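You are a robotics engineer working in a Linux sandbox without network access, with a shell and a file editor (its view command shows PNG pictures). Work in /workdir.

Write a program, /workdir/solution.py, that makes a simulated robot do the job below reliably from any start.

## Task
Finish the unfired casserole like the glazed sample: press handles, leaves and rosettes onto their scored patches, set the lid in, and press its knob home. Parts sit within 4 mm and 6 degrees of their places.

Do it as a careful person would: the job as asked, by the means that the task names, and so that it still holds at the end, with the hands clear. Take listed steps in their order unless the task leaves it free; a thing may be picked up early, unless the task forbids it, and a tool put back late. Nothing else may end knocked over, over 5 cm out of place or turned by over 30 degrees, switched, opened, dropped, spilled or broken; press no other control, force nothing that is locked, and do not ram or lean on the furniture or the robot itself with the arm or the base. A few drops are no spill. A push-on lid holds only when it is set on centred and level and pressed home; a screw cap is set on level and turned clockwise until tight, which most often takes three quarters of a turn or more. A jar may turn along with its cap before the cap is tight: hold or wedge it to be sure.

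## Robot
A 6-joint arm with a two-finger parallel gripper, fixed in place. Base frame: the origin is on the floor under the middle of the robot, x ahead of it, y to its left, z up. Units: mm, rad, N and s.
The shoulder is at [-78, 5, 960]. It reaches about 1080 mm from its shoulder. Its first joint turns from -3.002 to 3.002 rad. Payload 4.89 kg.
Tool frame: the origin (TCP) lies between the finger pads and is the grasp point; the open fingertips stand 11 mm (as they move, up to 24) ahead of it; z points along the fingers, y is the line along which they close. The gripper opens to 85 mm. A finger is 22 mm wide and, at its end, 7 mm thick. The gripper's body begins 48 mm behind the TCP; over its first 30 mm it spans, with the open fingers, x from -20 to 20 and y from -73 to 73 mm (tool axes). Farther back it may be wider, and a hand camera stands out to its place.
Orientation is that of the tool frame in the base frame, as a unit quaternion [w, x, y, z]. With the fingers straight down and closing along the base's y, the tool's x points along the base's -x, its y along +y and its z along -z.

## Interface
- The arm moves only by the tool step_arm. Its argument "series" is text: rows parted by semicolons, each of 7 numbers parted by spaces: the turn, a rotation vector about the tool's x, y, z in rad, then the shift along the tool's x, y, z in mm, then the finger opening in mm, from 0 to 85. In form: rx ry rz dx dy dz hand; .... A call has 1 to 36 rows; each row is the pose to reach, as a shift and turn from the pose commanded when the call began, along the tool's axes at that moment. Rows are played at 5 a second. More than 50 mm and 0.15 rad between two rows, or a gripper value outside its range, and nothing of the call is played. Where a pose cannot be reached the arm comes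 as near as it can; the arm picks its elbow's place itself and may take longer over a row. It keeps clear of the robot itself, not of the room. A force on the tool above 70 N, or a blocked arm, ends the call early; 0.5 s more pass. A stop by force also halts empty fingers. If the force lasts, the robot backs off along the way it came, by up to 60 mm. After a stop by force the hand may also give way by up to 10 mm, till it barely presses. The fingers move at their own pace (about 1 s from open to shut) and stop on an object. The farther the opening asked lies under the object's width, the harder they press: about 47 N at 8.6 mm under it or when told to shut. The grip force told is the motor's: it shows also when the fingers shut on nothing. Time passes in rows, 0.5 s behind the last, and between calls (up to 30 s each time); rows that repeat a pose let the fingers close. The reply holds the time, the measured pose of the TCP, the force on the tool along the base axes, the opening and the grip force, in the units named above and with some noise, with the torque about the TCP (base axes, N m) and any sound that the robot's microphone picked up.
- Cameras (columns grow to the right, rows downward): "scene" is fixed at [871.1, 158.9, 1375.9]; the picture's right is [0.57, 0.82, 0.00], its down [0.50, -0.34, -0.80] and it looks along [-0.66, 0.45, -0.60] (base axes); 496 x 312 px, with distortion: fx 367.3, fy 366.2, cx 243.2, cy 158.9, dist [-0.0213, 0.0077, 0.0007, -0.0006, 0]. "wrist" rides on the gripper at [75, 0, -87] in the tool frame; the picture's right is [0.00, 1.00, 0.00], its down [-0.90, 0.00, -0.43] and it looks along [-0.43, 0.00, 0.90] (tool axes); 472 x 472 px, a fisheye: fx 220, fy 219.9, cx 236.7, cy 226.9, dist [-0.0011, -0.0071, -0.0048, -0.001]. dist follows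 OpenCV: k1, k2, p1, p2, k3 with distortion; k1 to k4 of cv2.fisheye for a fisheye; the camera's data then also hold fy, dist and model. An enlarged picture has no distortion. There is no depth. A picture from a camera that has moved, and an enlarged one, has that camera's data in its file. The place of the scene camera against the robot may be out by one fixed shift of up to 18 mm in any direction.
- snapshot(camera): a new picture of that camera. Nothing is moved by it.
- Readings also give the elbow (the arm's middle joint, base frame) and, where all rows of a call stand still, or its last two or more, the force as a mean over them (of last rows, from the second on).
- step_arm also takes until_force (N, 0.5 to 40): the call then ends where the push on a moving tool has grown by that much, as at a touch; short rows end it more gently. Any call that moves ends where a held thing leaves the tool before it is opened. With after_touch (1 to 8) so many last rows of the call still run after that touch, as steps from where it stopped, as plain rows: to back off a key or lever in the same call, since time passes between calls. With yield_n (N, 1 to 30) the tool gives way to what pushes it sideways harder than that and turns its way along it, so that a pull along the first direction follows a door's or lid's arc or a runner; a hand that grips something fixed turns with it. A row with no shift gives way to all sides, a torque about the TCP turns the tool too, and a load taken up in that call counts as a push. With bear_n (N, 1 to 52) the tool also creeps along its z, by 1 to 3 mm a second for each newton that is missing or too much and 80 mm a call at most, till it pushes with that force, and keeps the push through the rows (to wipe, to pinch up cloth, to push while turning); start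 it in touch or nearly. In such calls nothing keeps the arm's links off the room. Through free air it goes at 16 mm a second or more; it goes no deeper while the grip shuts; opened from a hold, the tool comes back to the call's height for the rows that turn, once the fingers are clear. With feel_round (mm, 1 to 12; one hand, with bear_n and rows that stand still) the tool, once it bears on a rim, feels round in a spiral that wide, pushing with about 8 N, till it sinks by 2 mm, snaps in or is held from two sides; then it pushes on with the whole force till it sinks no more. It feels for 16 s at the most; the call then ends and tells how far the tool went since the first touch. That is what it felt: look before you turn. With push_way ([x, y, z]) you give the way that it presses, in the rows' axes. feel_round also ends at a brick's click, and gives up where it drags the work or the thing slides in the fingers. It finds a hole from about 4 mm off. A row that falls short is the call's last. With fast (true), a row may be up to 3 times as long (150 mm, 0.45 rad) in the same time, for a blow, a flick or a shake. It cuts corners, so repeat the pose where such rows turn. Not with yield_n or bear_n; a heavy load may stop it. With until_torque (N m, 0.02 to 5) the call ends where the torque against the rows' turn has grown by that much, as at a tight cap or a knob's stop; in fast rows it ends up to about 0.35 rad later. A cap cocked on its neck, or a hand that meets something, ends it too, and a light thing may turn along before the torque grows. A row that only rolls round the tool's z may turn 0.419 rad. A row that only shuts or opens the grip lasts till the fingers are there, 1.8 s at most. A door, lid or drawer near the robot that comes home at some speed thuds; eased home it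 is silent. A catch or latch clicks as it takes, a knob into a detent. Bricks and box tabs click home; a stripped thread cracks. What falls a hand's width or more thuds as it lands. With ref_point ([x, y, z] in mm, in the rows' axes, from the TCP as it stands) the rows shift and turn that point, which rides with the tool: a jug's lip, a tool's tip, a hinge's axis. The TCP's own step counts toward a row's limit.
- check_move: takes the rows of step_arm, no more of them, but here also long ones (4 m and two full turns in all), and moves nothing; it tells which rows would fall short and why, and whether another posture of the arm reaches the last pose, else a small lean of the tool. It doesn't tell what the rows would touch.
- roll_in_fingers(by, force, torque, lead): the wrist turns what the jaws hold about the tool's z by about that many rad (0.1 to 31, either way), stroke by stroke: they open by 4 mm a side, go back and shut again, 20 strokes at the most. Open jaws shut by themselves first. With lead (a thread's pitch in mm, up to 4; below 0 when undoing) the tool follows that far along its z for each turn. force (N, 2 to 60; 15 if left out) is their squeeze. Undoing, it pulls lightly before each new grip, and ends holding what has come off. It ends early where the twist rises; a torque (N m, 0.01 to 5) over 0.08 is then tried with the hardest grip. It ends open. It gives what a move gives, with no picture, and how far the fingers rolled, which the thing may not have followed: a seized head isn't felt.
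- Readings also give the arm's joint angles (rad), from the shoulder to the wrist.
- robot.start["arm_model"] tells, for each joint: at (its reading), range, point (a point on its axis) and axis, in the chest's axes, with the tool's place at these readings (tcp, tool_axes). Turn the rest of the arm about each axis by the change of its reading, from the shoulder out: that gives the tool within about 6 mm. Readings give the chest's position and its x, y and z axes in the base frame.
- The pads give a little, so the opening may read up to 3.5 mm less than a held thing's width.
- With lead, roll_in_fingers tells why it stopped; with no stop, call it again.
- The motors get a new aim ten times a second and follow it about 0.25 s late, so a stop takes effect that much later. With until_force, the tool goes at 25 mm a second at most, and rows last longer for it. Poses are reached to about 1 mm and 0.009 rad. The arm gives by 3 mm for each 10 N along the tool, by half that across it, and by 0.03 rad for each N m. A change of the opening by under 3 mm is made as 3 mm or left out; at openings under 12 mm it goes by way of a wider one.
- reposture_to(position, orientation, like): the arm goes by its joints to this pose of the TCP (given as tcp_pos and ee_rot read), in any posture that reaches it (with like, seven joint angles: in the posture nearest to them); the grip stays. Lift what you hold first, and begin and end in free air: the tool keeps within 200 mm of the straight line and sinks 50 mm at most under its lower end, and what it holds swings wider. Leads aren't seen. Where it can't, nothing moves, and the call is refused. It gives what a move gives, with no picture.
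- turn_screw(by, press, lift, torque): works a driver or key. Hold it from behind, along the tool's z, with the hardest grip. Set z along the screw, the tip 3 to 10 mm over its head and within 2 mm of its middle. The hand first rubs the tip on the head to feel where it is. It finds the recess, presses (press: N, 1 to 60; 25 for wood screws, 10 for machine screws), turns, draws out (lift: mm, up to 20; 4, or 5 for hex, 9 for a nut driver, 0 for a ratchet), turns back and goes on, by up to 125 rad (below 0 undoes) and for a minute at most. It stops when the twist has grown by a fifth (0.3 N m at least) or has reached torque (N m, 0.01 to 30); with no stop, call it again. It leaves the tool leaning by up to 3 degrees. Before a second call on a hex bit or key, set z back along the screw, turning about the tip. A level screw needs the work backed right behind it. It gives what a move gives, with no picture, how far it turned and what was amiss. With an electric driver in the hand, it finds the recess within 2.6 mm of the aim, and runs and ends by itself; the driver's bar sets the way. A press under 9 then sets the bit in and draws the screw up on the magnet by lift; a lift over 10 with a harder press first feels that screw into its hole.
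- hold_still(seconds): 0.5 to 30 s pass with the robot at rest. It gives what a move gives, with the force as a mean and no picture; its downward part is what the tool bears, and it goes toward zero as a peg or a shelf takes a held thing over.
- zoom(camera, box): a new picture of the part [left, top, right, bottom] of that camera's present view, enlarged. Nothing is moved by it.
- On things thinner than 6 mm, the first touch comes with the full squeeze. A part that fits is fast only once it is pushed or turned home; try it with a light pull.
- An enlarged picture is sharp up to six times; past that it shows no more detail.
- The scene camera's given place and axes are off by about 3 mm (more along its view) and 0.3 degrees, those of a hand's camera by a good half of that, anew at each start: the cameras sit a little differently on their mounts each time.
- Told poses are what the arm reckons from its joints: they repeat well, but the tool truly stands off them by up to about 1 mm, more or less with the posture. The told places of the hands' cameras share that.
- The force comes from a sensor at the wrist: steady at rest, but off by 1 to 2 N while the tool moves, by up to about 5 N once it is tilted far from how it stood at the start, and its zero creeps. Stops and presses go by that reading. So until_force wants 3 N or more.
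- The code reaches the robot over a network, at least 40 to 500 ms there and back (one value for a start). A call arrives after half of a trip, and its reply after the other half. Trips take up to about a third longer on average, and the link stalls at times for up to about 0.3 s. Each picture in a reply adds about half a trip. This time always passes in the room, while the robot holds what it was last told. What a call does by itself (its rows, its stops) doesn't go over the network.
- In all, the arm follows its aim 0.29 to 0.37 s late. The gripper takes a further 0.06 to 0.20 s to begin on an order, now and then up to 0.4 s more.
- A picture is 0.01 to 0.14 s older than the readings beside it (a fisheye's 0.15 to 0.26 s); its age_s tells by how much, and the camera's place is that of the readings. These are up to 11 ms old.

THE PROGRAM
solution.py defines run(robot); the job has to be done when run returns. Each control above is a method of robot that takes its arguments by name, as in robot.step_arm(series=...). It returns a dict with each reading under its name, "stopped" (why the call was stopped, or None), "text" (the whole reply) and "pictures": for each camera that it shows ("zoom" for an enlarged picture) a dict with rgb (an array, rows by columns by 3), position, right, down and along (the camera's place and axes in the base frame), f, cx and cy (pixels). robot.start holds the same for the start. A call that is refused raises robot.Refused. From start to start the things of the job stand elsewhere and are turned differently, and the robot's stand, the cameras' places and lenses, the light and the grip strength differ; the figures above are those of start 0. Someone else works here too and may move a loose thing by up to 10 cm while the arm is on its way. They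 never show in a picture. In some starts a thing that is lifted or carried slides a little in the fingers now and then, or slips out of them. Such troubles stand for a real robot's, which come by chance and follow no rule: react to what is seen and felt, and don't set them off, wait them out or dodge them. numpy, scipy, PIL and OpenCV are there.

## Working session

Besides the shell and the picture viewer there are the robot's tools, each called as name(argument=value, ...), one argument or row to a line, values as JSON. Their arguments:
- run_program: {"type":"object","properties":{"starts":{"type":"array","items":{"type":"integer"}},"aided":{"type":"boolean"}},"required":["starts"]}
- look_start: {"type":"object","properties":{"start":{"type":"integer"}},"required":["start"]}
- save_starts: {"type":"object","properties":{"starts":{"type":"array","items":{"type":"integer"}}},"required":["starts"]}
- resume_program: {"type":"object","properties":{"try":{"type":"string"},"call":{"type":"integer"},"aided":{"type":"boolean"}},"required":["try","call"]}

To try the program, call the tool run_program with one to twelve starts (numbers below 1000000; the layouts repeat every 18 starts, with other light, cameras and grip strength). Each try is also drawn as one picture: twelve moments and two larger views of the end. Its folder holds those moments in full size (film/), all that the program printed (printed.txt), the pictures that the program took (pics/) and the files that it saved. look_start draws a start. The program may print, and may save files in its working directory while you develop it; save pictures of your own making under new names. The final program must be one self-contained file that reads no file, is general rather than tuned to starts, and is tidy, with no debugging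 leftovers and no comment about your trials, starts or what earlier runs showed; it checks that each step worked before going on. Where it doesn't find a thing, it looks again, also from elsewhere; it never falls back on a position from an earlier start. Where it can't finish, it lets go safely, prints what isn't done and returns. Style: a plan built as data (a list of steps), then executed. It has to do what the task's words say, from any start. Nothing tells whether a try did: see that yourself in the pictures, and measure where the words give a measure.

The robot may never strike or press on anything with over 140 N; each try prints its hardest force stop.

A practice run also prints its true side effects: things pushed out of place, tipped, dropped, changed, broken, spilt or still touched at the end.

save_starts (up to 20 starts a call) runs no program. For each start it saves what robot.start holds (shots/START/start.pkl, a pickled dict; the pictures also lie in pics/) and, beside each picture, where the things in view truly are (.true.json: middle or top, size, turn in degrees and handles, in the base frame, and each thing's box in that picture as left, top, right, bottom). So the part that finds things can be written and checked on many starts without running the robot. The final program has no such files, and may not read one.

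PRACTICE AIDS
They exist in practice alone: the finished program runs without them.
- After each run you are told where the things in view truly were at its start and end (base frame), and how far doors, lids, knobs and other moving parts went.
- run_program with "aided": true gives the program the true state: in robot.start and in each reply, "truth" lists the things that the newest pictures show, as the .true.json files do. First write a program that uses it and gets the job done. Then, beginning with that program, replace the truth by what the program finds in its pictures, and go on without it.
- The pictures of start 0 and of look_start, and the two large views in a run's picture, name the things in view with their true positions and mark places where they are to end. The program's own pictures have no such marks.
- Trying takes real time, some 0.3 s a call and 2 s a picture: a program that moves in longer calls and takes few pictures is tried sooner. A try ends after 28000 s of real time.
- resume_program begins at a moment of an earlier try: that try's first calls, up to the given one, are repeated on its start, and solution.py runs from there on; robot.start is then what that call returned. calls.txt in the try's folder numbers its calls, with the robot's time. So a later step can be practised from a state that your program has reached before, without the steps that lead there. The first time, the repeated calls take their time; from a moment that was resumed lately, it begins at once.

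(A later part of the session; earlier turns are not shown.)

```bash
cd /workdir && cat src/a_base.py
```

```text
"""Finish the unfired casserole: press on handles, leaves and rosettes, set the lid in, press its knob home.

Lengths are in mm, angles in rad unless said otherwise, and poses are 4 x 4 matrices in the base frame.
"""
from dataclasses import dataclass

import cv2
import numpy as np
from scipy import ndimage
from scipy.optimize import least_squares
from scipy.spatial.transform import Rotation

# ---------------------------------------------------------------- geometry

UP = np.array([0.0, 0.0, 1.0])
inv = np.linalg.inv
norm = np.linalg.norm
rad = np.radians


def unit(v):
    v = np.asarray(v, float)
    return v / norm(v, axis=-1, keepdims=True)


def level(angle):
    """Level unit vector(s) with this bearing."""
    return np.stack([np.cos(angle), np.sin(angle), np.zeros_like(angle, float)], -1)


def bearing(v):
    return np.arctan2(v[1], v[0])


def wrap(angle, period=2 * np.pi):
    return (angle + period / 2) % period - period / 2


def pose(place=(0, 0, 0), turn=(0, 0, 0)):
    T = np.eye(4)
    T[:3, :3], T[:3, 3] = Rotation.from_rotvec(turn).as_matrix(), place
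    return T


def frame(place, z, x):
    """The pose at place with this z axis, and its x axis as near to x as can be."""
    z = unit(z)
    y = unit(np.cross(z, x))
    T = pose(place)
    T[:3, :3] = np.column_stack([np.cross(y, z), y, z])
    return T


def moved(T, shift):
    return pose(shift) @ T


def at_height(T, z):
    return moved(T, UP * (z - T[2, 3]))


def apply(T, points):
    return np.asarray(points) @ T[:3, :3].T + T[:3, 3]


def turn_of(T):
    return Rotation.from_matrix(T[:3, :3]).as_rotvec()


# ---------------------------------------------------------------- arm


class Trouble(Exception):
    """A step did not work out; it may be tried again."""


class Slipped(Trouble):
    """The held thing has left the fingers."""


class Arm:
    """Moves the tool through poses, and knows which poses it can reach."""

    def __init__(self, robot):
        self.robot = robot
        start, model = robot.start, robot.start["arm_model"]
        chest = pose(start["chest position"])
        chest[:3, :3] = np.transpose(start["chest axes"])
        self.joints = [i for i, axis in enumerate(model["axis"]) if norm(axis) > 0.5]
        self.zero = np.array(model["at"])[self.joints]
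        self.limits = np.array(model["range"])[self.joints]
        self.points = apply(chest, model["point"])[self.joints]
        self.axes = unit(np.array(model["axis"])[self.joints] @ chest[:3, :3].T)
        self.home = chest @ frame(model["tcp"], model["tool_axes"][2], model["tool_axes"][0])
        self.read(start)
        self.aim, self.hand = self.tool, 85.0

    def read(self, reply):
        w, x, y, z = reply["ee_rot"]
        self.tool = pose(reply["tcp_pos"], Rotation.from_quat([x, y, z, w]).as_rotvec())
        self.angles = np.array(reply["joint angles"])[self.joints]
        self.force = np.array(reply.get("mean force", reply["force"]))
        self.width, self.squeeze = reply["grip_width"], reply["finger_force"]

    def outward(self, place):
        """The level direction from the robot to a place."""
        return level(bearing(place - self.points[0]))

    def forward(self, angles):
        """The tool's pose at these joint angles, and its Jacobian."""
        T, axes, points = np.eye(4), [], []
        for axis, point, angle in zip(self.axes, self.points, angles - self.zero):
            axes.append(T[:3, :3] @ axis)
            points.append(apply(T, point))
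            T = T @ pose(point, axis * angle) @ pose(-point)
        T = T @ self.home
        return T, np.hstack([np.cross(axes, T[:3, 3] - points), 300 * np.array(axes)]).T

    def solve(self, goal):
        """Joint angles for a pose in the arm's present posture, or None."""
        angles = self.angles.copy()
        for _ in range(50):
            T, jacobian = self.forward(angles)
            error = np.r_[goal[:3, 3] - T[:3, 3], 300 * turn_of(goal @ inv(T))]
            if norm(error) < 0.3:
                angles[-1] = wrap(angles[-1])
                return angles if abs(angles[-1]) < self.limits[-1, 1] - 0.05 else None
            step = np.linalg.solve(jacobian.T @ jacobian + 25 * np.eye(6), jacobian.T @ error)
            angles += step / max(1, abs(step).max() / 0.35)
            angles[:-1] = np.clip(angles[:-1], *self.limits[:-1].T)
        return None

    def reaches(self, *goals, spare=15):
        """Whether all these poses can be reached, with some reach to spare."""
        return all(self.solve(moved(T, self.outward(T[:3, 3]) * extra)) is not None
                   for T in goals for extra in (spare, 0))

    def play(self, poses, hand=None, **options):
        """One step_arm call through these poses; gives its reply."""
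        self.hand = self.hand if hand is None else hand
        steps = [inv(self.aim) @ T for T in poses]
        rows = (" ".join(f"{v:.4f}" for v in (*turn_of(S), *S[:3, 3], self.hand)) for S in steps)
        reply = self.robot.step_arm(series=";".join(rows), **options)
        self.read(reply)
        self.aim = self.tool if reply["stopped"] or "bear_n" in options else poses[-1]
        if "left the tool" in (reply["stopped"] or ""):
            raise Slipped("it slipped out of the fingers")
        return reply

    def still(self, rows=4, hand=None, **options):
        return self.play([self.aim] * rows, hand, **options)

    def path(self, goals, step):
        """Rows along straight lines through the goals; wide turns go the way that the joints allow."""
        rows, last, angles = [], self.aim, self.angles
        for goal in goals:
            turn = turn_of(inv(last) @ goal)
            count = int(np.ceil(max(norm(goal[:3, 3] - last[:3, 3]) / step, norm(turn) / 0.12, 1)))
            ends = self.solve(goal)
            if ends is None:
                raise Trouble("a pose is out of reach")
            by_joints = abs(ends - angles).max() > 0.4
            if by_joints:
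                count = max(count, int(np.ceil(abs(ends - angles).sum() / 0.1)))
            for share in np.arange(1, count) / count:
                T = self.forward(angles + (ends - angles) * share)[0] if by_joints else last @ pose(turn=turn * share)
                T[:3, 3] = last[:3, 3] + (goal[:3, 3] - last[:3, 3]) * share
                rows.append(T)
            rows.append(goal)
            last, angles = goal, ends
        return rows

    def move(self, *goals, hand=None, step=40, touch=None):
        """Go through the goals. With touch (N) it stops at a contact, and tells whether there was one."""
        rows = self.path(goals, step) + [goals[-1]]
        options = {"until_force": touch} if touch else {}
        for first in range(0, len(rows), 36):
            stopped = self.play(rows[first:first + 36], hand, **options)["stopped"]
            if stopped and touch:
                return True
            if stopped:
                raise Trouble(f"the arm was stopped: {stopped}")
        miss = self.tool[:3, 3] - self.aim[:3, 3]
        if norm(miss) > 6:
            self.aim = self.tool
            raise Trouble("the arm fell short")
        self.aim = moved(self.aim, miss / 2)
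        return False

    def rise(self, z):
        if self.tool[2, 3] < z - 5:
            self.move(at_height(self.aim, z))
```

```bash
cd /workdir && cat src/b_shapes.py
```

```text
# ---------------------------------------------------------------- shapes


class Shape:
    """A solid given by its signed distance function. Its origin is the middle of its foot."""

    def __init__(self, distance, radius, height, shell=1.5, tries=300000):
        self.distance, self.radius, self.height = distance, radius, height
        low, high = np.array([-radius, -radius, 0]) - shell, np.array([radius, radius, height]) + shell
        cloud = np.random.default_rng(0).uniform(low, high, (tries, 3))
        cloud = cloud[abs(distance(cloud) - 0.6 * shell) < 0.4 * shell]
        for _ in range(2):
            slope = np.stack([distance(cloud + d) - distance(cloud - d) for d in 0.1 * np.eye(3)], -1) / 0.2
            self.normals = unit(slope + 1e-9)
            self.points = cloud - self.normals * (distance(cloud) / (norm(slope, axis=1) + 1e-9))[:, None]
            cloud = self.points + self.normals * shell / 2

    def hides(self, points, eye):
        """Which points lie behind the solid, seen from eye."""
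        rays = unit(eye - points)
        middle = ((UP * self.height / 2 - points) * rays).sum(1, keepdims=True)
        first = np.maximum(middle - self.radius, 0)
        steps = first + np.linspace(0.1, 1, 24) ** 1.5 * np.maximum(middle + self.radius - first, 0)
        return self.distance(points[:, None] + rays[:, None] * steps[..., None]).min(1) < -0.3

    def grazed(self, eye):
        """Points where the line of sight grazes the solid, the truest first, and their outward directions."""
        slant = abs(np.einsum("ij,ij->i", self.normals, unit(self.points - eye)))
        chosen = np.flatnonzero(slant < 0.1)
        chosen = chosen[np.argsort(slant[chosen])]
        return self.points[chosen], self.normals[chosen]

    def outline(self, eye, spacing):
        """The grazed points that can be seen from eye, thinned out to this spacing."""
        points, normals = self.grazed(eye)
        cells = np.floor(unit(points - eye) * norm(eye) / spacing) @ (1, 1e4, 1e8)
        chosen = np.unique(cells, return_index=True)[1]
        chosen = chosen[~self.hides(points[chosen], eye)]
        return points[chosen], normals[chosen]


def turned(profile, swell=lambda angle: 1):
    """Distance function of a profile (radius, height) swept round z; swell scales the radius by the bearing."""
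    corners = np.array(profile, float)
    corners = np.vstack([corners, corners[::-1] * (-1, 1)])
    r, z = np.arange(0, corners[:, 0].max() + 8, 0.25), np.arange(-8, corners[:, 1].max() + 8, 0.25)
    grid = np.stack(np.meshgrid(r, z, indexing="ij"), -1)
    table, inside = np.full(grid.shape[:2], np.inf), np.zeros(grid.shape[:2], bool)
    for a, b in zip(corners, np.roll(corners, 1, 0)):
        share = np.clip((grid - a) @ (b - a) / ((b - a) @ (b - a)), 0, 1)
        table = np.minimum(table, norm(grid - a - share[..., None] * (b - a), axis=-1))
        if a[1] != b[1]:
            crossing = a[0] + (z - a[1]) * (b[0] - a[0]) / (b[1] - a[1])
            inside ^= ((a[1] > z) != (b[1] > z)) & (r[:, None] < crossing)
    table[inside] *= -1

    def distance(p):
        radius = np.hypot(p[..., 0], p[..., 1]) / swell(np.arctan2(p[..., 1], p[..., 0]))
        beyond = np.hypot(np.maximum(radius - r[-1], 0), p[..., 2] - np.clip(p[..., 2], z[0], z[-1]))
        return ndimage.map_coordinates(table, [4 * radius, 4 * (p[..., 2] - z[0])], order=1, mode="nearest") + beyond
    return distance


HANDLE_FOOT = turned([(8.1, 0), (8, 1.5), (5.8, 9.5)])


def handle_distance(p):
    x, y, z = abs(p[..., 0]), p[..., 1], p[..., 2] - 3.5
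    arch = np.sqrt((np.hypot(x, np.maximum(z, 0)) - 21.2) ** 2 + y ** 2 + np.minimum(z, 0) ** 2) - 5.8
    return np.minimum(np.maximum(arch, -p[..., 2]), HANDLE_FOOT(np.stack([x - 21.2, y, p[..., 2]], -1)))


def leaf_swell(angle):
    across = 10.2 * abs(np.sin(angle))
    return (np.hypot(across, 15.55) - across) / 8.4


def rosette_swell(angle):
    return 0.92 + 0.08 * np.cos(8 * angle)


def slab_distance(p):
    beyond = abs(p - UP * 12.5) - (83, 118, 10.5)
    return norm(np.maximum(beyond, 0), axis=-1) + np.minimum(beyond.max(-1), 0) - 2


SEAT = frame((87.3, 0, 93.3), (np.sin(rad(46)), 0, np.cos(rad(46))), (0, 1, 0))
PATCHES = {90: (33.4, 12), -90: (33.4, 12), 54: (17.6, 9.8), -54: (17.6, 9.8), 18: (13.5, 13.5), -18: (13.5, 13.5)}


def seat_on(pot, degrees):
    """The pose of a scored patch: z stands out of the pot's shoulder, x runs round the pot."""
    return pot @ pose(turn=UP * rad(degrees)) @ SEAT


class Pot(Shape):
    """The casserole on its bat. Its x axis points between the two round patches."""

    def __init__(self):
        profile = [(108, 0), (110.2, 2.3), (110.2, 8.2), (68, 8.2), (80, 21), (87.4, 31), (94.3, 43), (99.4, 57),
                   (100.3, 65), (99.3, 76), (97.5, 80), (86.3, 92.3), (76, 102), (72, 112), (74, 117.6), (77.1, 118.9),
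                   (78.4, 122), (77.1, 125.1), (74, 126.4), (71, 126.2), (69.2, 124), (68.7, 115.5), (59.8, 115),
                   (60, 110), (90, 75), (92, 55), (62, 15)]
        super().__init__(turned(profile), 110, 126, shell=3, tries=1200000)
        ring = level(np.linspace(0, 2 * np.pi, 120, endpoint=False))
        self.patches = [(seat_on(np.eye(4), degrees), ring * (a, b, 0) - 0.9 * UP, unit(ring * (b, a, 0)))
                        for degrees, (a, b) in PATCHES.items()]

    def grazed(self, eye):
        curves = [(apply(seat, points), normals @ seat[:3, :3].T) for seat, points, normals in self.patches
                  if unit(eye - seat[:3, 3]) @ seat[:3, 2] > 0.3]
        return tuple(map(np.vstack, zip(*curves, super().grazed(eye))))


HANDLE = Shape(handle_distance, 30, 31, tries=600000)
LEAF = Shape(turned([(7.4, 0), (8.4, 1.4), (8.4, 5.9), (7.5, 8.3)], leaf_swell), 17, 8.3, tries=100000)
ROSETTE = Shape(turned([(12.5, 0), (12.5, 5.8), (11.1, 7.6)], rosette_swell), 13, 8, tries=100000)
LID = Shape(turned([(66.5, 0), (66.5, 5.2), (50, 13), (30, 20), (8, 23), (8, 33), (6.5, 35)]), 67, 35, shell=2.5, tries=600000)
KNOB = Shape(turned([(10.5, 0), (11, 10), (12, 14), (19.3, 18), (19, 23), (17.3, 25.7), (10, 28)]), 20, 28, tries=150000)
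SLAB = Shape(slab_distance, 150, 25, shell=3)
POT = Pot()
POT_HULL = Shape(turned([(110, 0), (110, 8), (99, 76), (78, 125)]), 110, 126, shell=4, tries=100000)
```

```bash
cd /workdir && cat src/c_sight.py
```

```text
# ---------------------------------------------------------------- sight


def sample(image, pixels):
    """Image values at an array (..., 2) of pixel places; zero outside."""
    count = pixels.size // 2
    places = np.zeros((count // 1024 + 1, 1024, 2), np.float32)
    places.reshape(-1, 2)[:count] = pixels.reshape(-1, 2)
    values = cv2.remap(image, places, None, cv2.INTER_LINEAR).reshape(-1, *image.shape[2:])
    return values[:count].reshape(*pixels.shape[:-1], *image.shape[2:])


def blur(image, sigma):
    return cv2.GaussianBlur(image, (0, 0), sigma) if sigma else image


def fingertips(opening):
    """How far the fingertips stand ahead of the TCP."""
    return np.interp(opening, (0, 25, 40, 60, 85), (24.3, 24.2, 23, 19.5, 11))


class View:
    """A picture of the hand camera, with the camera's pose and the hand's state."""

    def __init__(self, picture, tool, opening, mount):
        self.picture, self.tool, self.opening = picture, tool, opening
        self.camera = pose(picture["position"] + tool[:3, :3] @ mount)
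        self.camera[:3, :3] = np.column_stack([picture["right"], picture["down"], picture["along"]])
        self.eye = self.camera[:3, 3]
        red, green, blue = np.log(np.moveaxis(picture["rgb"].astype(np.float32), -1, 0) + 12)
        self.colour = np.dstack([green, red - green, green - blue])
        self.fields = {}

    def project(self, points):
        p, c = self.picture, (points - self.eye) @ self.camera[:3, :3]
        side = np.hypot(c[..., 0], c[..., 1]) + 1e-9
        if p.get("model") == "fisheye":
            angle = np.arctan2(side, c[..., 2])
            scale = angle * np.polyval([*p["dist"][::-1], 1], angle ** 2) / side
        else:
            scale = 1 / np.maximum(c[..., 2], 1e-3)
        return c[..., :2] * scale[..., None] * (p["f"], p.get("fy", p["f"])) + (p["cx"], p["cy"])

    def shows(self, points):
        """Which points are in the picture and not behind the gripper."""
        pixels, (rows, columns) = self.project(points), self.colour.shape[:2]
        inside = ((pixels > 4) & (pixels < (columns - 5, rows - 5))).all(-1)
        inside &= unit(points - self.eye) @ self.camera[:3, 2] > 0.45
        eye, ends = apply(inv(self.tool), self.eye), apply(inv(self.tool), points)
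        for x in np.linspace(-12, 12, 5):
            share = (eye[0] - x) / np.maximum(eye[0] - ends[..., 0], 1e-3)
            side = abs(eye[1] + share * (ends[..., 1] - eye[1])) - self.opening / 2
            back = fingertips(self.opening) + 1 - (eye[2] + share * (ends[..., 2] - eye[2]))
            inside &= (share > 1) | (back < 0) | ((back < 55) & ((side < -1) | (side > 10 + 0.7 * back)))
        return inside

    def edges(self, sigma):
        """The field of edges, evened in strength, as the cosine and sine of twice their direction."""
        if not self.fields:
            colour = blur(self.colour * np.float32((1, 2, 1.5)), 1.0)
            dy, dx = np.gradient(colour, axis=(0, 1))
            xx, yy, xy = (dx * dx).sum(-1), (dy * dy).sum(-1), (dx * dy).sum(-1)
            self.fields[0] = np.dstack([xx - yy, 2 * xy]) / (2 * blur(xx + yy, 3) + 0.012 ** 2)[..., None]
        if sigma not in self.fields:
            self.fields[sigma] = blur(self.fields[0], sigma)
        return self.fields[sigma]

    def paint(self, name, bench):
        """How well each pixel has the colour of this name, from 0 to 1, given the colour of the bench."""
        light, red, yellow = np.moveaxis(self.colour - np.float32(bench), -1, 0)
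        grey = ramp(yellow, 0.25, 0.12) * ramp(abs(red), 0.22, 0.12)
        return {"clay": ramp(yellow, 0.08, 0.28) * ramp(red, -0.06, 0.03) * ramp(red, 0.42, 0.3),
                "green": ramp(red, -0.06, -0.22),
                "white": grey * ramp(light, -0.45, 0.3),
                "slate": grey * ramp(light, -0.25, -0.55) * ramp(light, -1.8, -1.3)}[name]

    def grain(self, place):
        """The size of a pixel at a place, in mm."""
        return norm(place - self.eye) / self.picture["f"]

    def outline(self, shape, T, covers=()):
        """The outline of a shape at pose T as seen here: points (shape's frame), pixels, outward directions."""
        eye = apply(inv(T), self.eye)
        points, normals = shape.outline(eye, 5 * self.grain(T[:3, 3]))
        seen = self.shows(apply(T, points))
        for other, place in covers:
            seen &= ~other.hides(apply(inv(place) @ T, points), apply(inv(place), self.eye))
        points, normals = points[seen], normals[seen]
        pixels = self.project(apply(T, points))
        along = self.project(apply(T, points + 0.1 * np.cross(normals, unit(points - eye)))) - pixels
        outward = self.project(apply(T, points + 0.1 * normals)) - pixels
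        across = unit(along[:, ::-1] * (1, -1) + 1e-12)
        return points, pixels, across * np.sign((across * outward).sum(1))[:, None]


def ramp(values, low, high):
    return np.clip((values - low) / (high - low), 0, 1)


def disc(centre, radius, step):
    """A level grid of places round centre."""
    marks = np.arange(-radius, radius + step / 2, step)
    grid = np.stack(np.meshgrid(marks, marks, [0]), -1).reshape(-1, 3)
    return centre + grid[norm(grid, axis=1) <= radius]


def search(view, shape, paint, stances, places):
    """Scores and poses (a stance at a place) where the paint fills the shape's outline and ends there, best first."""
    middles = places + apply(stances[0], UP * shape.height / 2)
    reach = int(shape.radius / view.grain(places.mean(0))) | 1
    places = places[view.shows(middles) & (sample(cv2.blur(paint, (reach, reach)), view.project(middles)) > 0.12)]
    tiles = np.floor(5 * unit(places - view.eye)) @ (1, 1e2, 1e4)
    scores = np.zeros((len(stances), len(places)))
    for tile in np.unique(tiles):
        here = places[tiles == tile]
        margin = max(1.5, shape.radius / 20, 1.3 * view.grain(here[0]))
        for row, stance in zip(scores, stances):
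            points, normals = shape.outline(apply(inv(stance), view.eye - here.mean(0)), shape.radius / 5)
            inner, outer = (sample(paint, view.project(here[:, None] + apply(stance, points + normals * side)))
                            for side in (-margin, margin))
            row[tiles == tile] = (inner - outer).mean(1)
    best, scores, found = scores.argmax(0), scores.max(0), []
    while scores.max(initial=0) > 0.2 and len(found) < 5:
        i = scores.argmax()
        found.append((scores[i], moved(stances[best[i]], places[i])))
        scores[norm(places - places[i], axis=1) < max(13, shape.radius / 3)] = 0
    return found


def bench_colour(view, centre):
    """The commonest colour among the lighter and greyer places round centre."""
    places = disc(centre, 330, 8)
    colours = sample(view.colour, view.project(places[view.shows(places)]))
    colours = colours[colours[:, 0] > np.percentile(colours[:, 0], 35)]
    tint = colours[:, 1] + colours[:, 2]
    colour = np.median(colours[tint < np.percentile(tint, 25) + 0.12], 0)
    for _ in range(3):
        colour = np.median(colours[norm((colours - colour) * (1, 3, 2), axis=1) < 0.25], 0)
    return colour


def doubled(directions):
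    x, y = directions.T
    return np.float32(np.column_stack([x * x - y * y, 2 * x * y]))


def fit(view, shape, guess, spread, covers=(), axes=None):
    """The pose near guess that best lays the shape's outline on the edges in the view.

    spread tells how far the guess may be out, along (mm) and about (degrees) the axes, which default to its own.
    """
    rng, scale = np.random.default_rng(0), np.r_[spread[:3], rad(spread[3:])]
    axes, freedoms = guess if axes is None else axes, np.diag(scale)[scale > 0]

    def placed(change):
        return axes @ pose(*np.split(change @ freedoms, 2)) @ inv(axes) @ guess

    best, scatter, count = np.zeros(len(freedoms)), np.eye(len(freedoms)), 2000
    for sigma in (5, 2.5, 1.2, 0):
        points, pixels, outward = view.outline(shape, placed(best), covers)
        if len(points) < 10:
            break
        start = best
        slopes = [(view.project(apply(placed(best + d), points)) - pixels).ravel() * 100 for d in 0.01 * np.eye(len(best))]
        for _ in range(3):
            changes = np.vstack([best, rng.multivariate_normal(best, scatter, count)])
            shifted = pixels + ((changes - start) @ slopes).reshape(len(changes), -1, 2)
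            scores = np.einsum("kij,ij->k", sample(view.edges(sigma), shifted), doubled(outward))
            elite = changes[np.argsort(0.01 * scores.max() * (changes ** 2).sum(1) - scores)[:20]]
            best, count = elite[0], 300
            scatter = 0.25 * scatter + (elite - best).T @ (elite - best) / len(elite)
    return placed(best)


def match(view, shape, T, covers=(), inset=0.0):
    """The share of the shape's outline, drawn in by inset, that lies on an edge."""
    _, pixels, outward = view.outline(shape, T, covers)
    near = pixels + outward * (np.arange(-1, 2)[:, None, None] - inset / view.grain(T[:3, 3]))
    return ((sample(view.edges(0), near) * doubled(outward)).sum(-1).max(0) > 0.4).sum() / max(len(pixels), 20)


def evidence(view, shape, T, covers=()):
    """How plainly a smooth thing of this shape is there: edges along its outline, and none just inside it."""
    return match(view, shape, T, covers) - min(match(view, shape, T, covers, inset) for inset in (1.5, 2.5, 3.5))
```

```bash
cd /workdir && cat dev/job1.py
```

```text
import pickle
@dataclass(frozen=True)
class Kind:
    name: str
    width: float
    grip: float
    ease: float
    hold: float
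    ahead: float
    height: float
    folds: int
HANDLE=Kind('loop handle',11.2,8.4,19.2,27,11,33,2); LEAF=Kind('clay leaf',16.8,14,22.3,2.2,24.3,8,2); ROSETTE=Kind('clay rosette',24,21,28.5,2.8,24.2,8,8)
CAM=frame((75,0,-87),(-0.4324,0,0.9017),(0,1,0))
def project(p,X):
    d=np.atleast_2d(X)-p['position']; c=np.stack([d@p['right'],d@p['down'],d@p['along']],-1)
    r=np.hypot(c[:,0],c[:,1])+1e-9; th=np.arctan2(r,c[:,2]); return c[:,:2]*(th/r)[:,None]*p['f']+[p['cx'],p['cy']]
def seat_of(pot,angle): return pot@pose(turn=UP*angle)@frame((87.6,0,93),(1,0,1),(0,1,0))
class Job:
    def __init__(s,robot): s.r=robot; s.a=Arm(robot); s.log=[]; s.known={}; s.truth=robot.start['truth']; s.pot=None
    def keep(s,o,k,tag):
        s.truth=o['truth']; s.log.append(dict(o['pictures'][k],tag=tag,tool=s.a.tool,w=s.a.width,truth=o['truth'],pot=s.pot)); s.see()
    def see(s):
        for t in s.truth:
            if t['name']=='unfired casserole': s.pot=pose((*t['centre'][:2],740),UP*rad(t['yaw']+270))
    def snap(s,tag): s.keep(s.r.snapshot(camera='wrist'),'wrist',tag)
    def zoom(s,X,r,tag):
        q=dict(s.r.start['pictures']['wrist']); C=s.a.tool@CAM; q.update(position=C[:3,3],right=C[:3,0],down=C[:3,1],along=C[:3,2])
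        u=project(q,X)[0]; h=np.clip(np.arctan(r/norm(X-C[:3,3]))*q['f'],39.5,200); u=np.clip(u,h,471.9-h)
        s.keep(s.r.zoom(camera='wrist',box=[int(u[0]-h),int(u[1]-h),int(u[0]+h),int(u[1]+h)]),'zoom',tag)
    def look(s,X,dist,x,d=UP,hand=85,**kw):
        u=s.a.outward(X)
        for lean in (0,.15,.3,.45,.6):
            e=unit(d-u*lean); T=frame(X+e*dist,-e,x)@pose(-CAM[:3,3])
            if s.a.reaches(T): break
        return T
    def find(s,name,near,zmax=800):
        c=[t for t in s.truth if t['name']==name and t['centre'][2]<zmax]
        t=min(c,key=lambda t:norm(t['centre']-near)); return pose((*t['centre'][:2],round(t['foot_top_z'][0]/5)*5),UP*rad(t['yaw']))
    def survey(s):
        a=s.a; sc=s.r.start['pictures']['scene']; aim=np.array(sc['position'])+np.array(sc['along'])*(780-sc['position'][2])/sc['along'][2]
        u=a.outward(aim); X=aim+40*u; X[2]=740; a.rise(1050); a.move(s.look(X,510,-u)); s.snap('over'); tr=s.truth
        c=s.pot[:3,3]+UP*100; u=a.outward(c); a.move(s.look(c-UP*100,480,-u)); s.snap('over2'); s.all=s.truth+tr+s.r.start['truth']; b=bearing(s.pot[:3,0])
        for da,el,sg in ((50,55,-1),(0,60,0),(-50,55,1)):
            az=b+rad(da); d=level(az)*np.cos(rad(el))+UP*np.sin(rad(el))
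            a.move(s.look(c,270,level(az+sg*np.pi/2),d)); s.zoom(c,135,'pot')
    def grip_for(s,kind,part,seat):
        a=s.a; best=None
        for lean in rad([0,10,15,20,25]):
            G=pose((0,0,kind.hold+(11*np.sin(lean) if kind.ahead>20 else 0)),(0,lean,0))@frame((0,0,kind.ahead),-UP,(1,0,0))
            for k in range(kind.folds):
                P=part@pose(turn=UP*2*np.pi*k/kind.folds)
                for flip in (0,1):
                    S=seat@pose(turn=UP*np.pi*flip)
                    if a.reaches(P@G,moved(P@G,UP*100),S@G,S@pose((0,0,45))@G):
                        cost=abs(a.solve(P@G)[5])*.5+abs(a.solve(S@G)[5])+.3*abs(a.solve(P@G)[5]-a.solve(S@G)[5])
                        if best is None or cost<best[0]: best=cost,P,S,G,flip,lean
            if best: return best[1:]
    def pick(s,kind,angle):
        a=s.a; s.truth=s.all; part=s.find(kind.name,s.pot[:3,3])
        s.all=[t for t in s.all if not(t['name']==kind.name and norm(t['centre'][:2]-part[:2,3])<5)]
        for k in range(4):
            P,S,G,flip,lean=s.grip_for(kind,part,seat_of(s.pot,angle)); X=P[:3,3]
            T=s.look(X,210,P[:3,0]); a.rise(940 if k==0 else 880)
            a.move(*([at_height(T,940)] if k==0 else []),T,hand=kind.width+14); s.zoom(X+UP*8,45,'look '+kind.name)
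            new=s.find(kind.name,X)
            if norm(new[:3,3]-X)>5: part=new; print('moved'); continue
            a.move(moved(P@G,UP*(kind.height+6))); s.zoom(X+UP*8,45,'pre '+kind.name)
            new=s.find(kind.name,X)
            if norm(new[:3,3]-X)>5: part=new; print('moved late'); continue
            if a.move(P@G,step=5,touch=5): print('bump'); continue
            a.still(6,kind.grip)
            if a.squeeze>8 and abs(a.width-kind.width)<2.5: return P,G,flip
            print('missed',a.width,a.squeeze); a.still(3,kind.width+14); s.snap('missed'); part=s.find(kind.name,X)
    def press_on(s,kind,angle):
        a=s.a; P,G,flip=s.pick(kind,angle); c=s.pot[:3,3]; z=777+kind.height
        seat=lambda:seat_of(s.pot,angle)@pose(turn=UP*np.pi*flip)
        b=bearing(s.pot[:3,0]); back=bearing(-a.outward(c)); a0=back+wrap(bearing(P[:3,3]-c)-back); a1=back+wrap(b+angle-back); n=int(abs(a1-a0)/0.45)+1
        up=at_height(P,z); q0=a.solve(up@G); end=frame(c+level(a1)*160+UP*(z-740),UP,seat()[:3,0]); way=[up@G]
        q1=a.solve(end@G); r0=norm((P[:3,3]-c)[:2])
        print(kind.name[5:],np.degrees(np.arccos(-G[2,2])).round(),a.squeeze)
        spin=-(q1[5]-q0[5])+(q1[0]-q0[0]); spin+=wrap(bearing(end[:3,0])-bearing(P[:3,0])-spin)
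        for k in range(1,n+1):
            az=a0+(a1-a0)*k/n; r=175 if k<n else 160
            way.append(pose(c+level(az)*r+UP*(z-740),UP*(bearing(P[:3,0])+spin*k/n))@G)
        a.move(way[0])
        a.move(*way[1:],seat()@pose((0,0,45))@G,step=30)
        s.zoom(seat()[:3,3]*.6+.4*(c+UP*120),110,'hoverw '+kind.name); s.zoom((a.tool@inv(G))[:3,3],40,'hover '+kind.name)
        for k in range(5):
            S=seat(); nrm=S[:3,2]; down=unit(nrm-UP*np.sqrt(2))
            a.move(S@pose((0,0,3))@G); a.still(3); f0=a.force
            hit=a.move(S@pose((0,0,-5))@G,step=0.5,touch=2); d0=(inv(S)@a.tool@inv(G))[:3,3]
            a.play([moved(a.aim,(-nrm+.15*down)*3)]*5); F=a.force-f0
            s.zoom(S[:3,3]+nrm*6,40,'pressed '+kind.name); t0=s.find(kind.name,S[:3,3],900)
            a.still(5,kind.ease); s.zoom(S[:3,3]+nrm*6,40,'eased '+kind.name); t1=s.find(kind.name,S[:3,3],900)
            s.zoom(seat()[:3,3]*.6+.4*(c+UP*120),110,'easedw '+kind.name)
            slid=(t1-t0)[:2,3]@level(b+angle)[:2]/.707
            print('  ',hit,d0.round(1),'F',(S[:3,:3].T@F).round(1),'slid',round(slid,1))
            if slid<1.6: break
            a.aim=a.tool; a.still(5,kind.grip)
        a.aim=a.tool; S=seat(); a.move(moved(a.aim,nrm*40)); a.move(s.look(S[:3,3],165,S[:3,0],nrm,hand=None)); s.zoom(S[:3,3],45,'check '+kind.name)
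    def lid(s):
        a=s.a; s.truth=s.all; L=s.find('knobless lid',s.pot[:3,3]); X=L[:3,3]; u=a.outward(X)
        T=s.look(X,240,-u); a.rise(960); a.move(at_height(T,960),T,hand=36); s.zoom(X,85,'look lid'); L=s.find('knobless lid',X); L=frame(L[:3,3],UP,-u); X=L[:3,3]
        for lean in rad([0,10,15,20,25,30]):
            G=pose((0,0,25+11*np.sin(lean)),(0,lean,0))@frame((0,0,24.3),-UP,(1,0,0))
            if a.reaches(L@G,moved(L@G,UP*140)): break
        a.move(moved(L@G,UP*30)); s.zoom(X,85,'pre lid'); a.move(L@G,step=5,touch=5); a.still(6,0); print('lid lean',np.degrees(lean),a.width,a.squeeze)
        S=frame(s.pot[:3,3]+UP*116,UP,-u); a.move(at_height(L,885)@G,at_height(S,885)@G,step=30); s.zoom(S[:3,3],110,'hover lid')
        S=frame(s.pot[:3,3]+UP*116,UP,-u); a.move(at_height(S,872)@G); a.still(3); a.move(at_height(S,845)@G,step=2,touch=3); print('  lid at',((a.tool@inv(G))[:3,3]-S[:3,3]).round(1))
        s.zoom(S[:3,3],110,'touch lid'); a.still(4,36); a.move(moved(a.aim,UP*50)); a.move(s.look(S[:3,3],200,-a.outward(S[:3,3]))); s.zoom(S[:3,3],100,'check lid'); s.zoom(S[:3,3]+UP*35,30,'stub')
        s.L=s.find('knobless lid',S[:3,3],900)
    def knob(s):
        a=s.a; s.truth=s.all; K=s.find('clay knob',s.pot[:3,3]); X=K[:3,3]; u=a.outward(X)
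        T=s.look(X,240,-u); a.rise(960); a.move(at_height(T,960),T,hand=56); s.zoom(X+UP*20,45,'look knob'); K=s.find('clay knob',X); K=frame(K[:3,3],UP,-u); X=K[:3,3]
        G=frame((0,0,33),-UP,(1,0,0)); a.move(moved(K@G,UP*30)); s.zoom(X+UP*20,45,'pre knob'); a.move(K@G,step=5,touch=5); a.still(6,0); print('knob',a.width,a.squeeze)
        S=frame((*s.L[:2,3],879),UP,-a.outward(s.L[:3,3])); a.move(at_height(K,915)@G,at_height(S,915)@G,step=30); s.zoom(S[:3,3],100,'hover knob')
        a.move(at_height(S,895)@G); a.still(3); f0=a.force; a.move(at_height(S,870)@G,step=1,touch=4); z0=a.tool[2,3]; print('  knob at',((a.tool@inv(G))[:3,3]-S[:3,3]).round(1))
        for k in range(10):
            o=a.play([moved(a.aim,-UP*2.5)]*4); print(round((a.force-f0)[2]),*[l for l in o['text'].split('\n') if 'heard' in l],end=' ')
            if 'snap' in o['text'] or (a.force-f0)[2]>50: break
        s.zoom(S[:3,3]+UP*20,45,'pressed knob')
        a.move(at_height(a.aim,z0+4)); a.still(4); print('  pull',(a.force-f0).round(1)); a.move(at_height(a.aim,z0-8),step=1,touch=3); a.still(4,56); a.move(moved(a.aim,UP*50))
        c=s.pot[:3,3]+UP*100; b=bearing(s.pot[:3,0])
        for da,el,sg in ((50,55,-1),(-50,55,1)):
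            az=b+rad(da); d=level(az)*np.cos(rad(el))+UP*np.sin(rad(el))
            a.move(s.look(c,270,level(az+sg*np.pi/2),d),hand=85); s.zoom(c,135,'final')
def run(robot):
    j=Job(robot)
    try:
        j.survey()
        for kind,ang in ((HANDLE,90),(HANDLE,-90),(LEAF,54),(LEAF,-54),(ROSETTE,18),(ROSETTE,-18)):
            try: j.press_on(kind,rad(ang))
            except Slipped:
                a=j.a; X=a.tool[:3,3].copy(); X[2]=740; print('SLIP',a.tool[:3,3]); a.rise(940); a.move(j.look(X,320,-a.outward(X)),hand=85); j.snap('slip'); j.zoom(X,120,'slip')
        j.lid(); j.knob()
    finally: pickle.dump(j.log,open('log.pkl','wb'))
```

```bash
cd /workdir && cat tmp/off.py; cat tmp/p5.py; cat tmp/p7.py; cat tmp/show.py; ls runs | tail -12; ls
```

```text
import sys,pickle,time,glob,re
exec(''.join(open('/workdir/src/'+f).read() for f in ('a_base.py','b_shapes.py','c_sight.py')))
np.set_printoptions(precision=1,suppress=True,linewidth=200)
RUNS=['039_start1','040_start0','040_start5','040_start10','040_start14','040_start16']
def load(r): return pickle.load(open(f'/workdir/runs/{r}/log.pkl','rb'))
def V(l,m=np.zeros(3)):
    v=View(l,l['tool'],l['w'],m); v.l=l; return v
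def draw(v,items,txt='',k=1):
    im=np.ascontiguousarray(v.picture['rgb'][...,::-1]); im=cv2.resize(im,None,fx=k,fy=k,interpolation=cv2.INTER_CUBIC)
    for (s,T,*c),col in zip(items,[(255,255,0),(255,0,255),(0,0,255),(0,255,0)]*3):
        for p in v.outline(s,T,*c)[1]: cv2.circle(im,tuple(np.int32(((p+.5)*k-.5)*16)),8,col,-1,cv2.LINE_AA,4)
    cv2.putText(im,txt,(4,14),0,0.5,(255,255,255),1,cv2.LINE_AA); return im
def sheet(ims,n,sz=None,name='m'):
    ims=[cv2.resize(i,(sz,sz),interpolation=cv2.INTER_AREA) if sz else i for i in ims]
    while len(ims)%n: ims.append(np.zeros_like(ims[0]))
    cv2.imwrite(f'/workdir/tmp/{name}.png',np.vstack([np.hstack(ims[r:r+n]) for r in range(0,len(ims),n)]))
def tpot(l):
    t=[t for t in l['truth'] if t['name']=='unfired casserole']
    return pose((*t[0]['centre'][:2],740),UP*rad(t[0]['yaw']+270)) if t else l['pot']
def tpart(l,name):
    v=V(l); c=[t for t in l['truth'] if t['name']==name and t['centre'][2]<800]
    t=min(c,key=lambda t:norm(v.project(np.array(t['centre']))-236)); return pose((*t['centre'][:2],round(t['foot_top_z'][0]/5)*5),UP*rad(t['yaw']))
def diff(A,B): D=inv(A)@B; return np.r_[D[:3,3],np.degrees(turn_of(D))]
NAMES={'loop handle':HANDLE,'clay leaf':LEAF,'clay rosette':ROSETTE,'knobless lid':LID,'clay knob':KNOB}
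MOUNTS=dict(zip(RUNS,pickle.load(open('/workdir/tmp/mounts.pkl','rb'))))
def VM(l,r):
    M=MOUNTS[r]; v=V(l,M[:3]); R=l['tool'][:3,:3]; v.camera[:3,:3]=R@pose(turn=rad(M[3:]))[:3,:3]@R.T@v.camera[:3,:3]; return v
def vote(acc,v,shape,T,to2d,R=3,covers=()):
    P,px,out=v.outline(shape,T,covers); eye=apply(inv(T),v.eye)
    allp,alln=shape.outline(eye); from scipy.spatial import cKDTree; N=alln[cKDTree(allp).query(P)[1]]
    s=np.arange(-R,R+.01,.05); Q=P+N*s[:,None,None]; e=(sample(v.edges(0),v.project(apply(T,Q)))*doubled(out)).sum(-1)
    k=e.argmax(0); ok=e.max(0)>.5; acc.append((to2d(Q[k,np.arange(len(k))])[ok],to2d(P)[ok]))
def plot(acc,lo,hi,k,grid):
    im=np.full((int((hi[1]-lo[1])*k),int((hi[0]-lo[0])*k),3),255,np.uint8); f=lambda p:np.int32(np.stack([(p[...,0]-lo[0])*k,(hi[1]-p[...,1])*k],-1))
    for x in np.arange(np.ceil(lo[0]/grid)*grid,hi[0],grid): cv2.line(im,tuple(f(np.array([x,lo[1]]))),tuple(f(np.array([x,hi[1]]))),(215,215,215)); cv2.putText(im,f'{x:g}',(int((x-lo[0])*k)+1,12),0,.35,(0,0,0))
    for y in np.arange(np.ceil(lo[1]/grid)*grid,hi[1],grid): cv2.line(im,tuple(f(np.array([lo[0],y]))),tuple(f(np.array([hi[0],y]))),(215,215,215)); cv2.putText(im,f'{y:g}',(0,int((hi[1]-y)*k)-1),0,.35,(0,0,0))
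    for j,col in ((1,(0,0,255)),(0,(0,0,0))):
        p=f(np.vstack([a[j] for a in acc])); p=p[(p>=0).all(1)&(p<im.shape[1::-1]).all(1)]; im[p[:,1],p[:,0]]=col
    return im
rz=lambda P:np.stack([np.hypot(P[:,0],P[:,1]),P[:,2]],-1)
import json
CAM=frame((75,0,-87),(-0.4324,0,0.9017),(0,1,0))
def yaws(n,period): return [pose(turn=UP*a) for a in np.arange(n)*period/n]
exec(open('tmp/off.py').read())
import os
ims=[]
for r in RUNS+['037_start6','038_start0']:
    l=load(r)[0]
    if 'tool' not in l: l['tool']=pose(l['p']); l['tool'][:3,:3]=l['R']
    v=V(l); c=v.eye.copy(); c[2]=740; t0=time.time(); bench=bench_colour(v,c)
    print(r,bench*100); items=[]
    for n,S,p,st,R,step,z in (('unfired casserole',POT_HULL,'clay',yaws(1,1),450,6,0),('slate slab',SLAB,'slate',yaws(36,np.pi),450,8,0),('knobless lid',LID,'clay',yaws(1,1),520,5,0),('clay knob',KNOB,'clay',yaws(1,1),560,3,0),('loop handle',HANDLE,'clay',yaws(12,np.pi),450,3,25)):
        t0=time.time(); f=search(v,S,v.paint(p,bench),st,disc(c+UP*z,R,step)); tr=[t['centre'][:2] for t in l['truth'] if t['name']==n]
        print('  ',n[-5:],len(tr),f'{time.time()-t0:.1f}s',*[f"{s:.2f}/{min([norm(T[:2,3]-x) for x in tr]+[999]):.0f}" for s,T in f[:3]],end=''); items+=[(S,T) for s,T in f[:max(1,len(tr))]]
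    print(); ims.append(draw(v,items))
sheet(ims[:8],4,472)
exec(open('tmp/off.py').read())
for r in RUNS:
    L=load(r); ls=[l for l in L if l['tag']=='pot']; P=tpot(ls[0])@pose((2,-2,0),UP*.03); m=np.zeros(3)
    for it in range(2):
        vs=[V(l,m) for l in ls]; F=[fit(v,POT,P,(4,4,4,0,0,2) if it==0 else (1.5,1.5,1.5,0,0,1)) for v in vs]
        x=np.linalg.lstsq(np.vstack([np.hstack([np.eye(3)[:,:2],-v.tool[:3,:3]]) for v in vs]),np.concatenate([T[:3,3]-UP*740 for T in F]),rcond=None)[0]
        m=m+x[2:]; P=pose((*x[:2],740),UP*bearing(sum(T[:3,0] for T in F)))
    print(r,m-MOUNTS[r][:3],diff(tpot(ls[0]),P)[[0,1,5]],[round(match(v,POT,T),2) for v,T in zip(vs,F)],'wrong yaw',[round(match(vs[1],POT,fit(vs[1],POT,P@pose(turn=UP*rad(a)),(2,2,0,0,0,5))),2) for a in (36,72,180)])
    R={}
    for l in L:
        t=l['tag'].split(' ',1)
        if t[-1] in NAMES and t[0] in('check','hover','eased','pressed'):
            v=VM(l,r); S=NAMES[t[1]]; P0=tpot(l)
            deg=min(PATCHES,key=lambda d:norm(seat_on(P0,d)[:3,3]-l['tool'][:3,3]-20*l['tool'][:3,2]) if t[0]!='check' else norm(v.project(seat_on(P0,d)[:3,3])-236))
            T=fit(v,S,seat_on(P0,deg),(2,2.5,0,3 if S is HANDLE else 0,0,3)); R.setdefault(t[1][-4:]+' '+t[0][:2].replace('pr','ea'),[]).append(round(evidence(v,S,T)*100))
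    print('   ',{k:(min(x),max(x)) for k,x in R.items()})
import sys,pickle,cv2,numpy as np,re
L=pickle.load(open(sys.argv[1]+'/log.pkl','rb')); pat=sys.argv[2]; n=int(sys.argv[3]); sz=int(sys.argv[4]) if len(sys.argv)>4 else 472
ims=[]
for i,l in enumerate(L):
    if re.search(pat,f"{i} {l['tag']}"):
        im=cv2.resize(np.ascontiguousarray(l['rgb'][...,::-1]),(sz,sz),interpolation=cv2.INTER_AREA); cv2.putText(im,f"{i} {l['tag']}",(4,14),0,0.5,(255,255,0),1,cv2.LINE_AA); ims.append(im)
while len(ims)%n: ims.append(np.zeros_like(ims[0]))
cv2.imwrite('tmp/m.png',np.vstack([np.hstack(ims[r:r+n]) for r in range(0,len(ims),n)])); print(len(ims))
042_start12
042_start3
042_start8
043_start0
043_start10
043_start12
043_start8
044_start0
044_start10
044_start12
044_start13
044_start8
dev
pics
runs
shots
solution.py
src
start0
tmp
```

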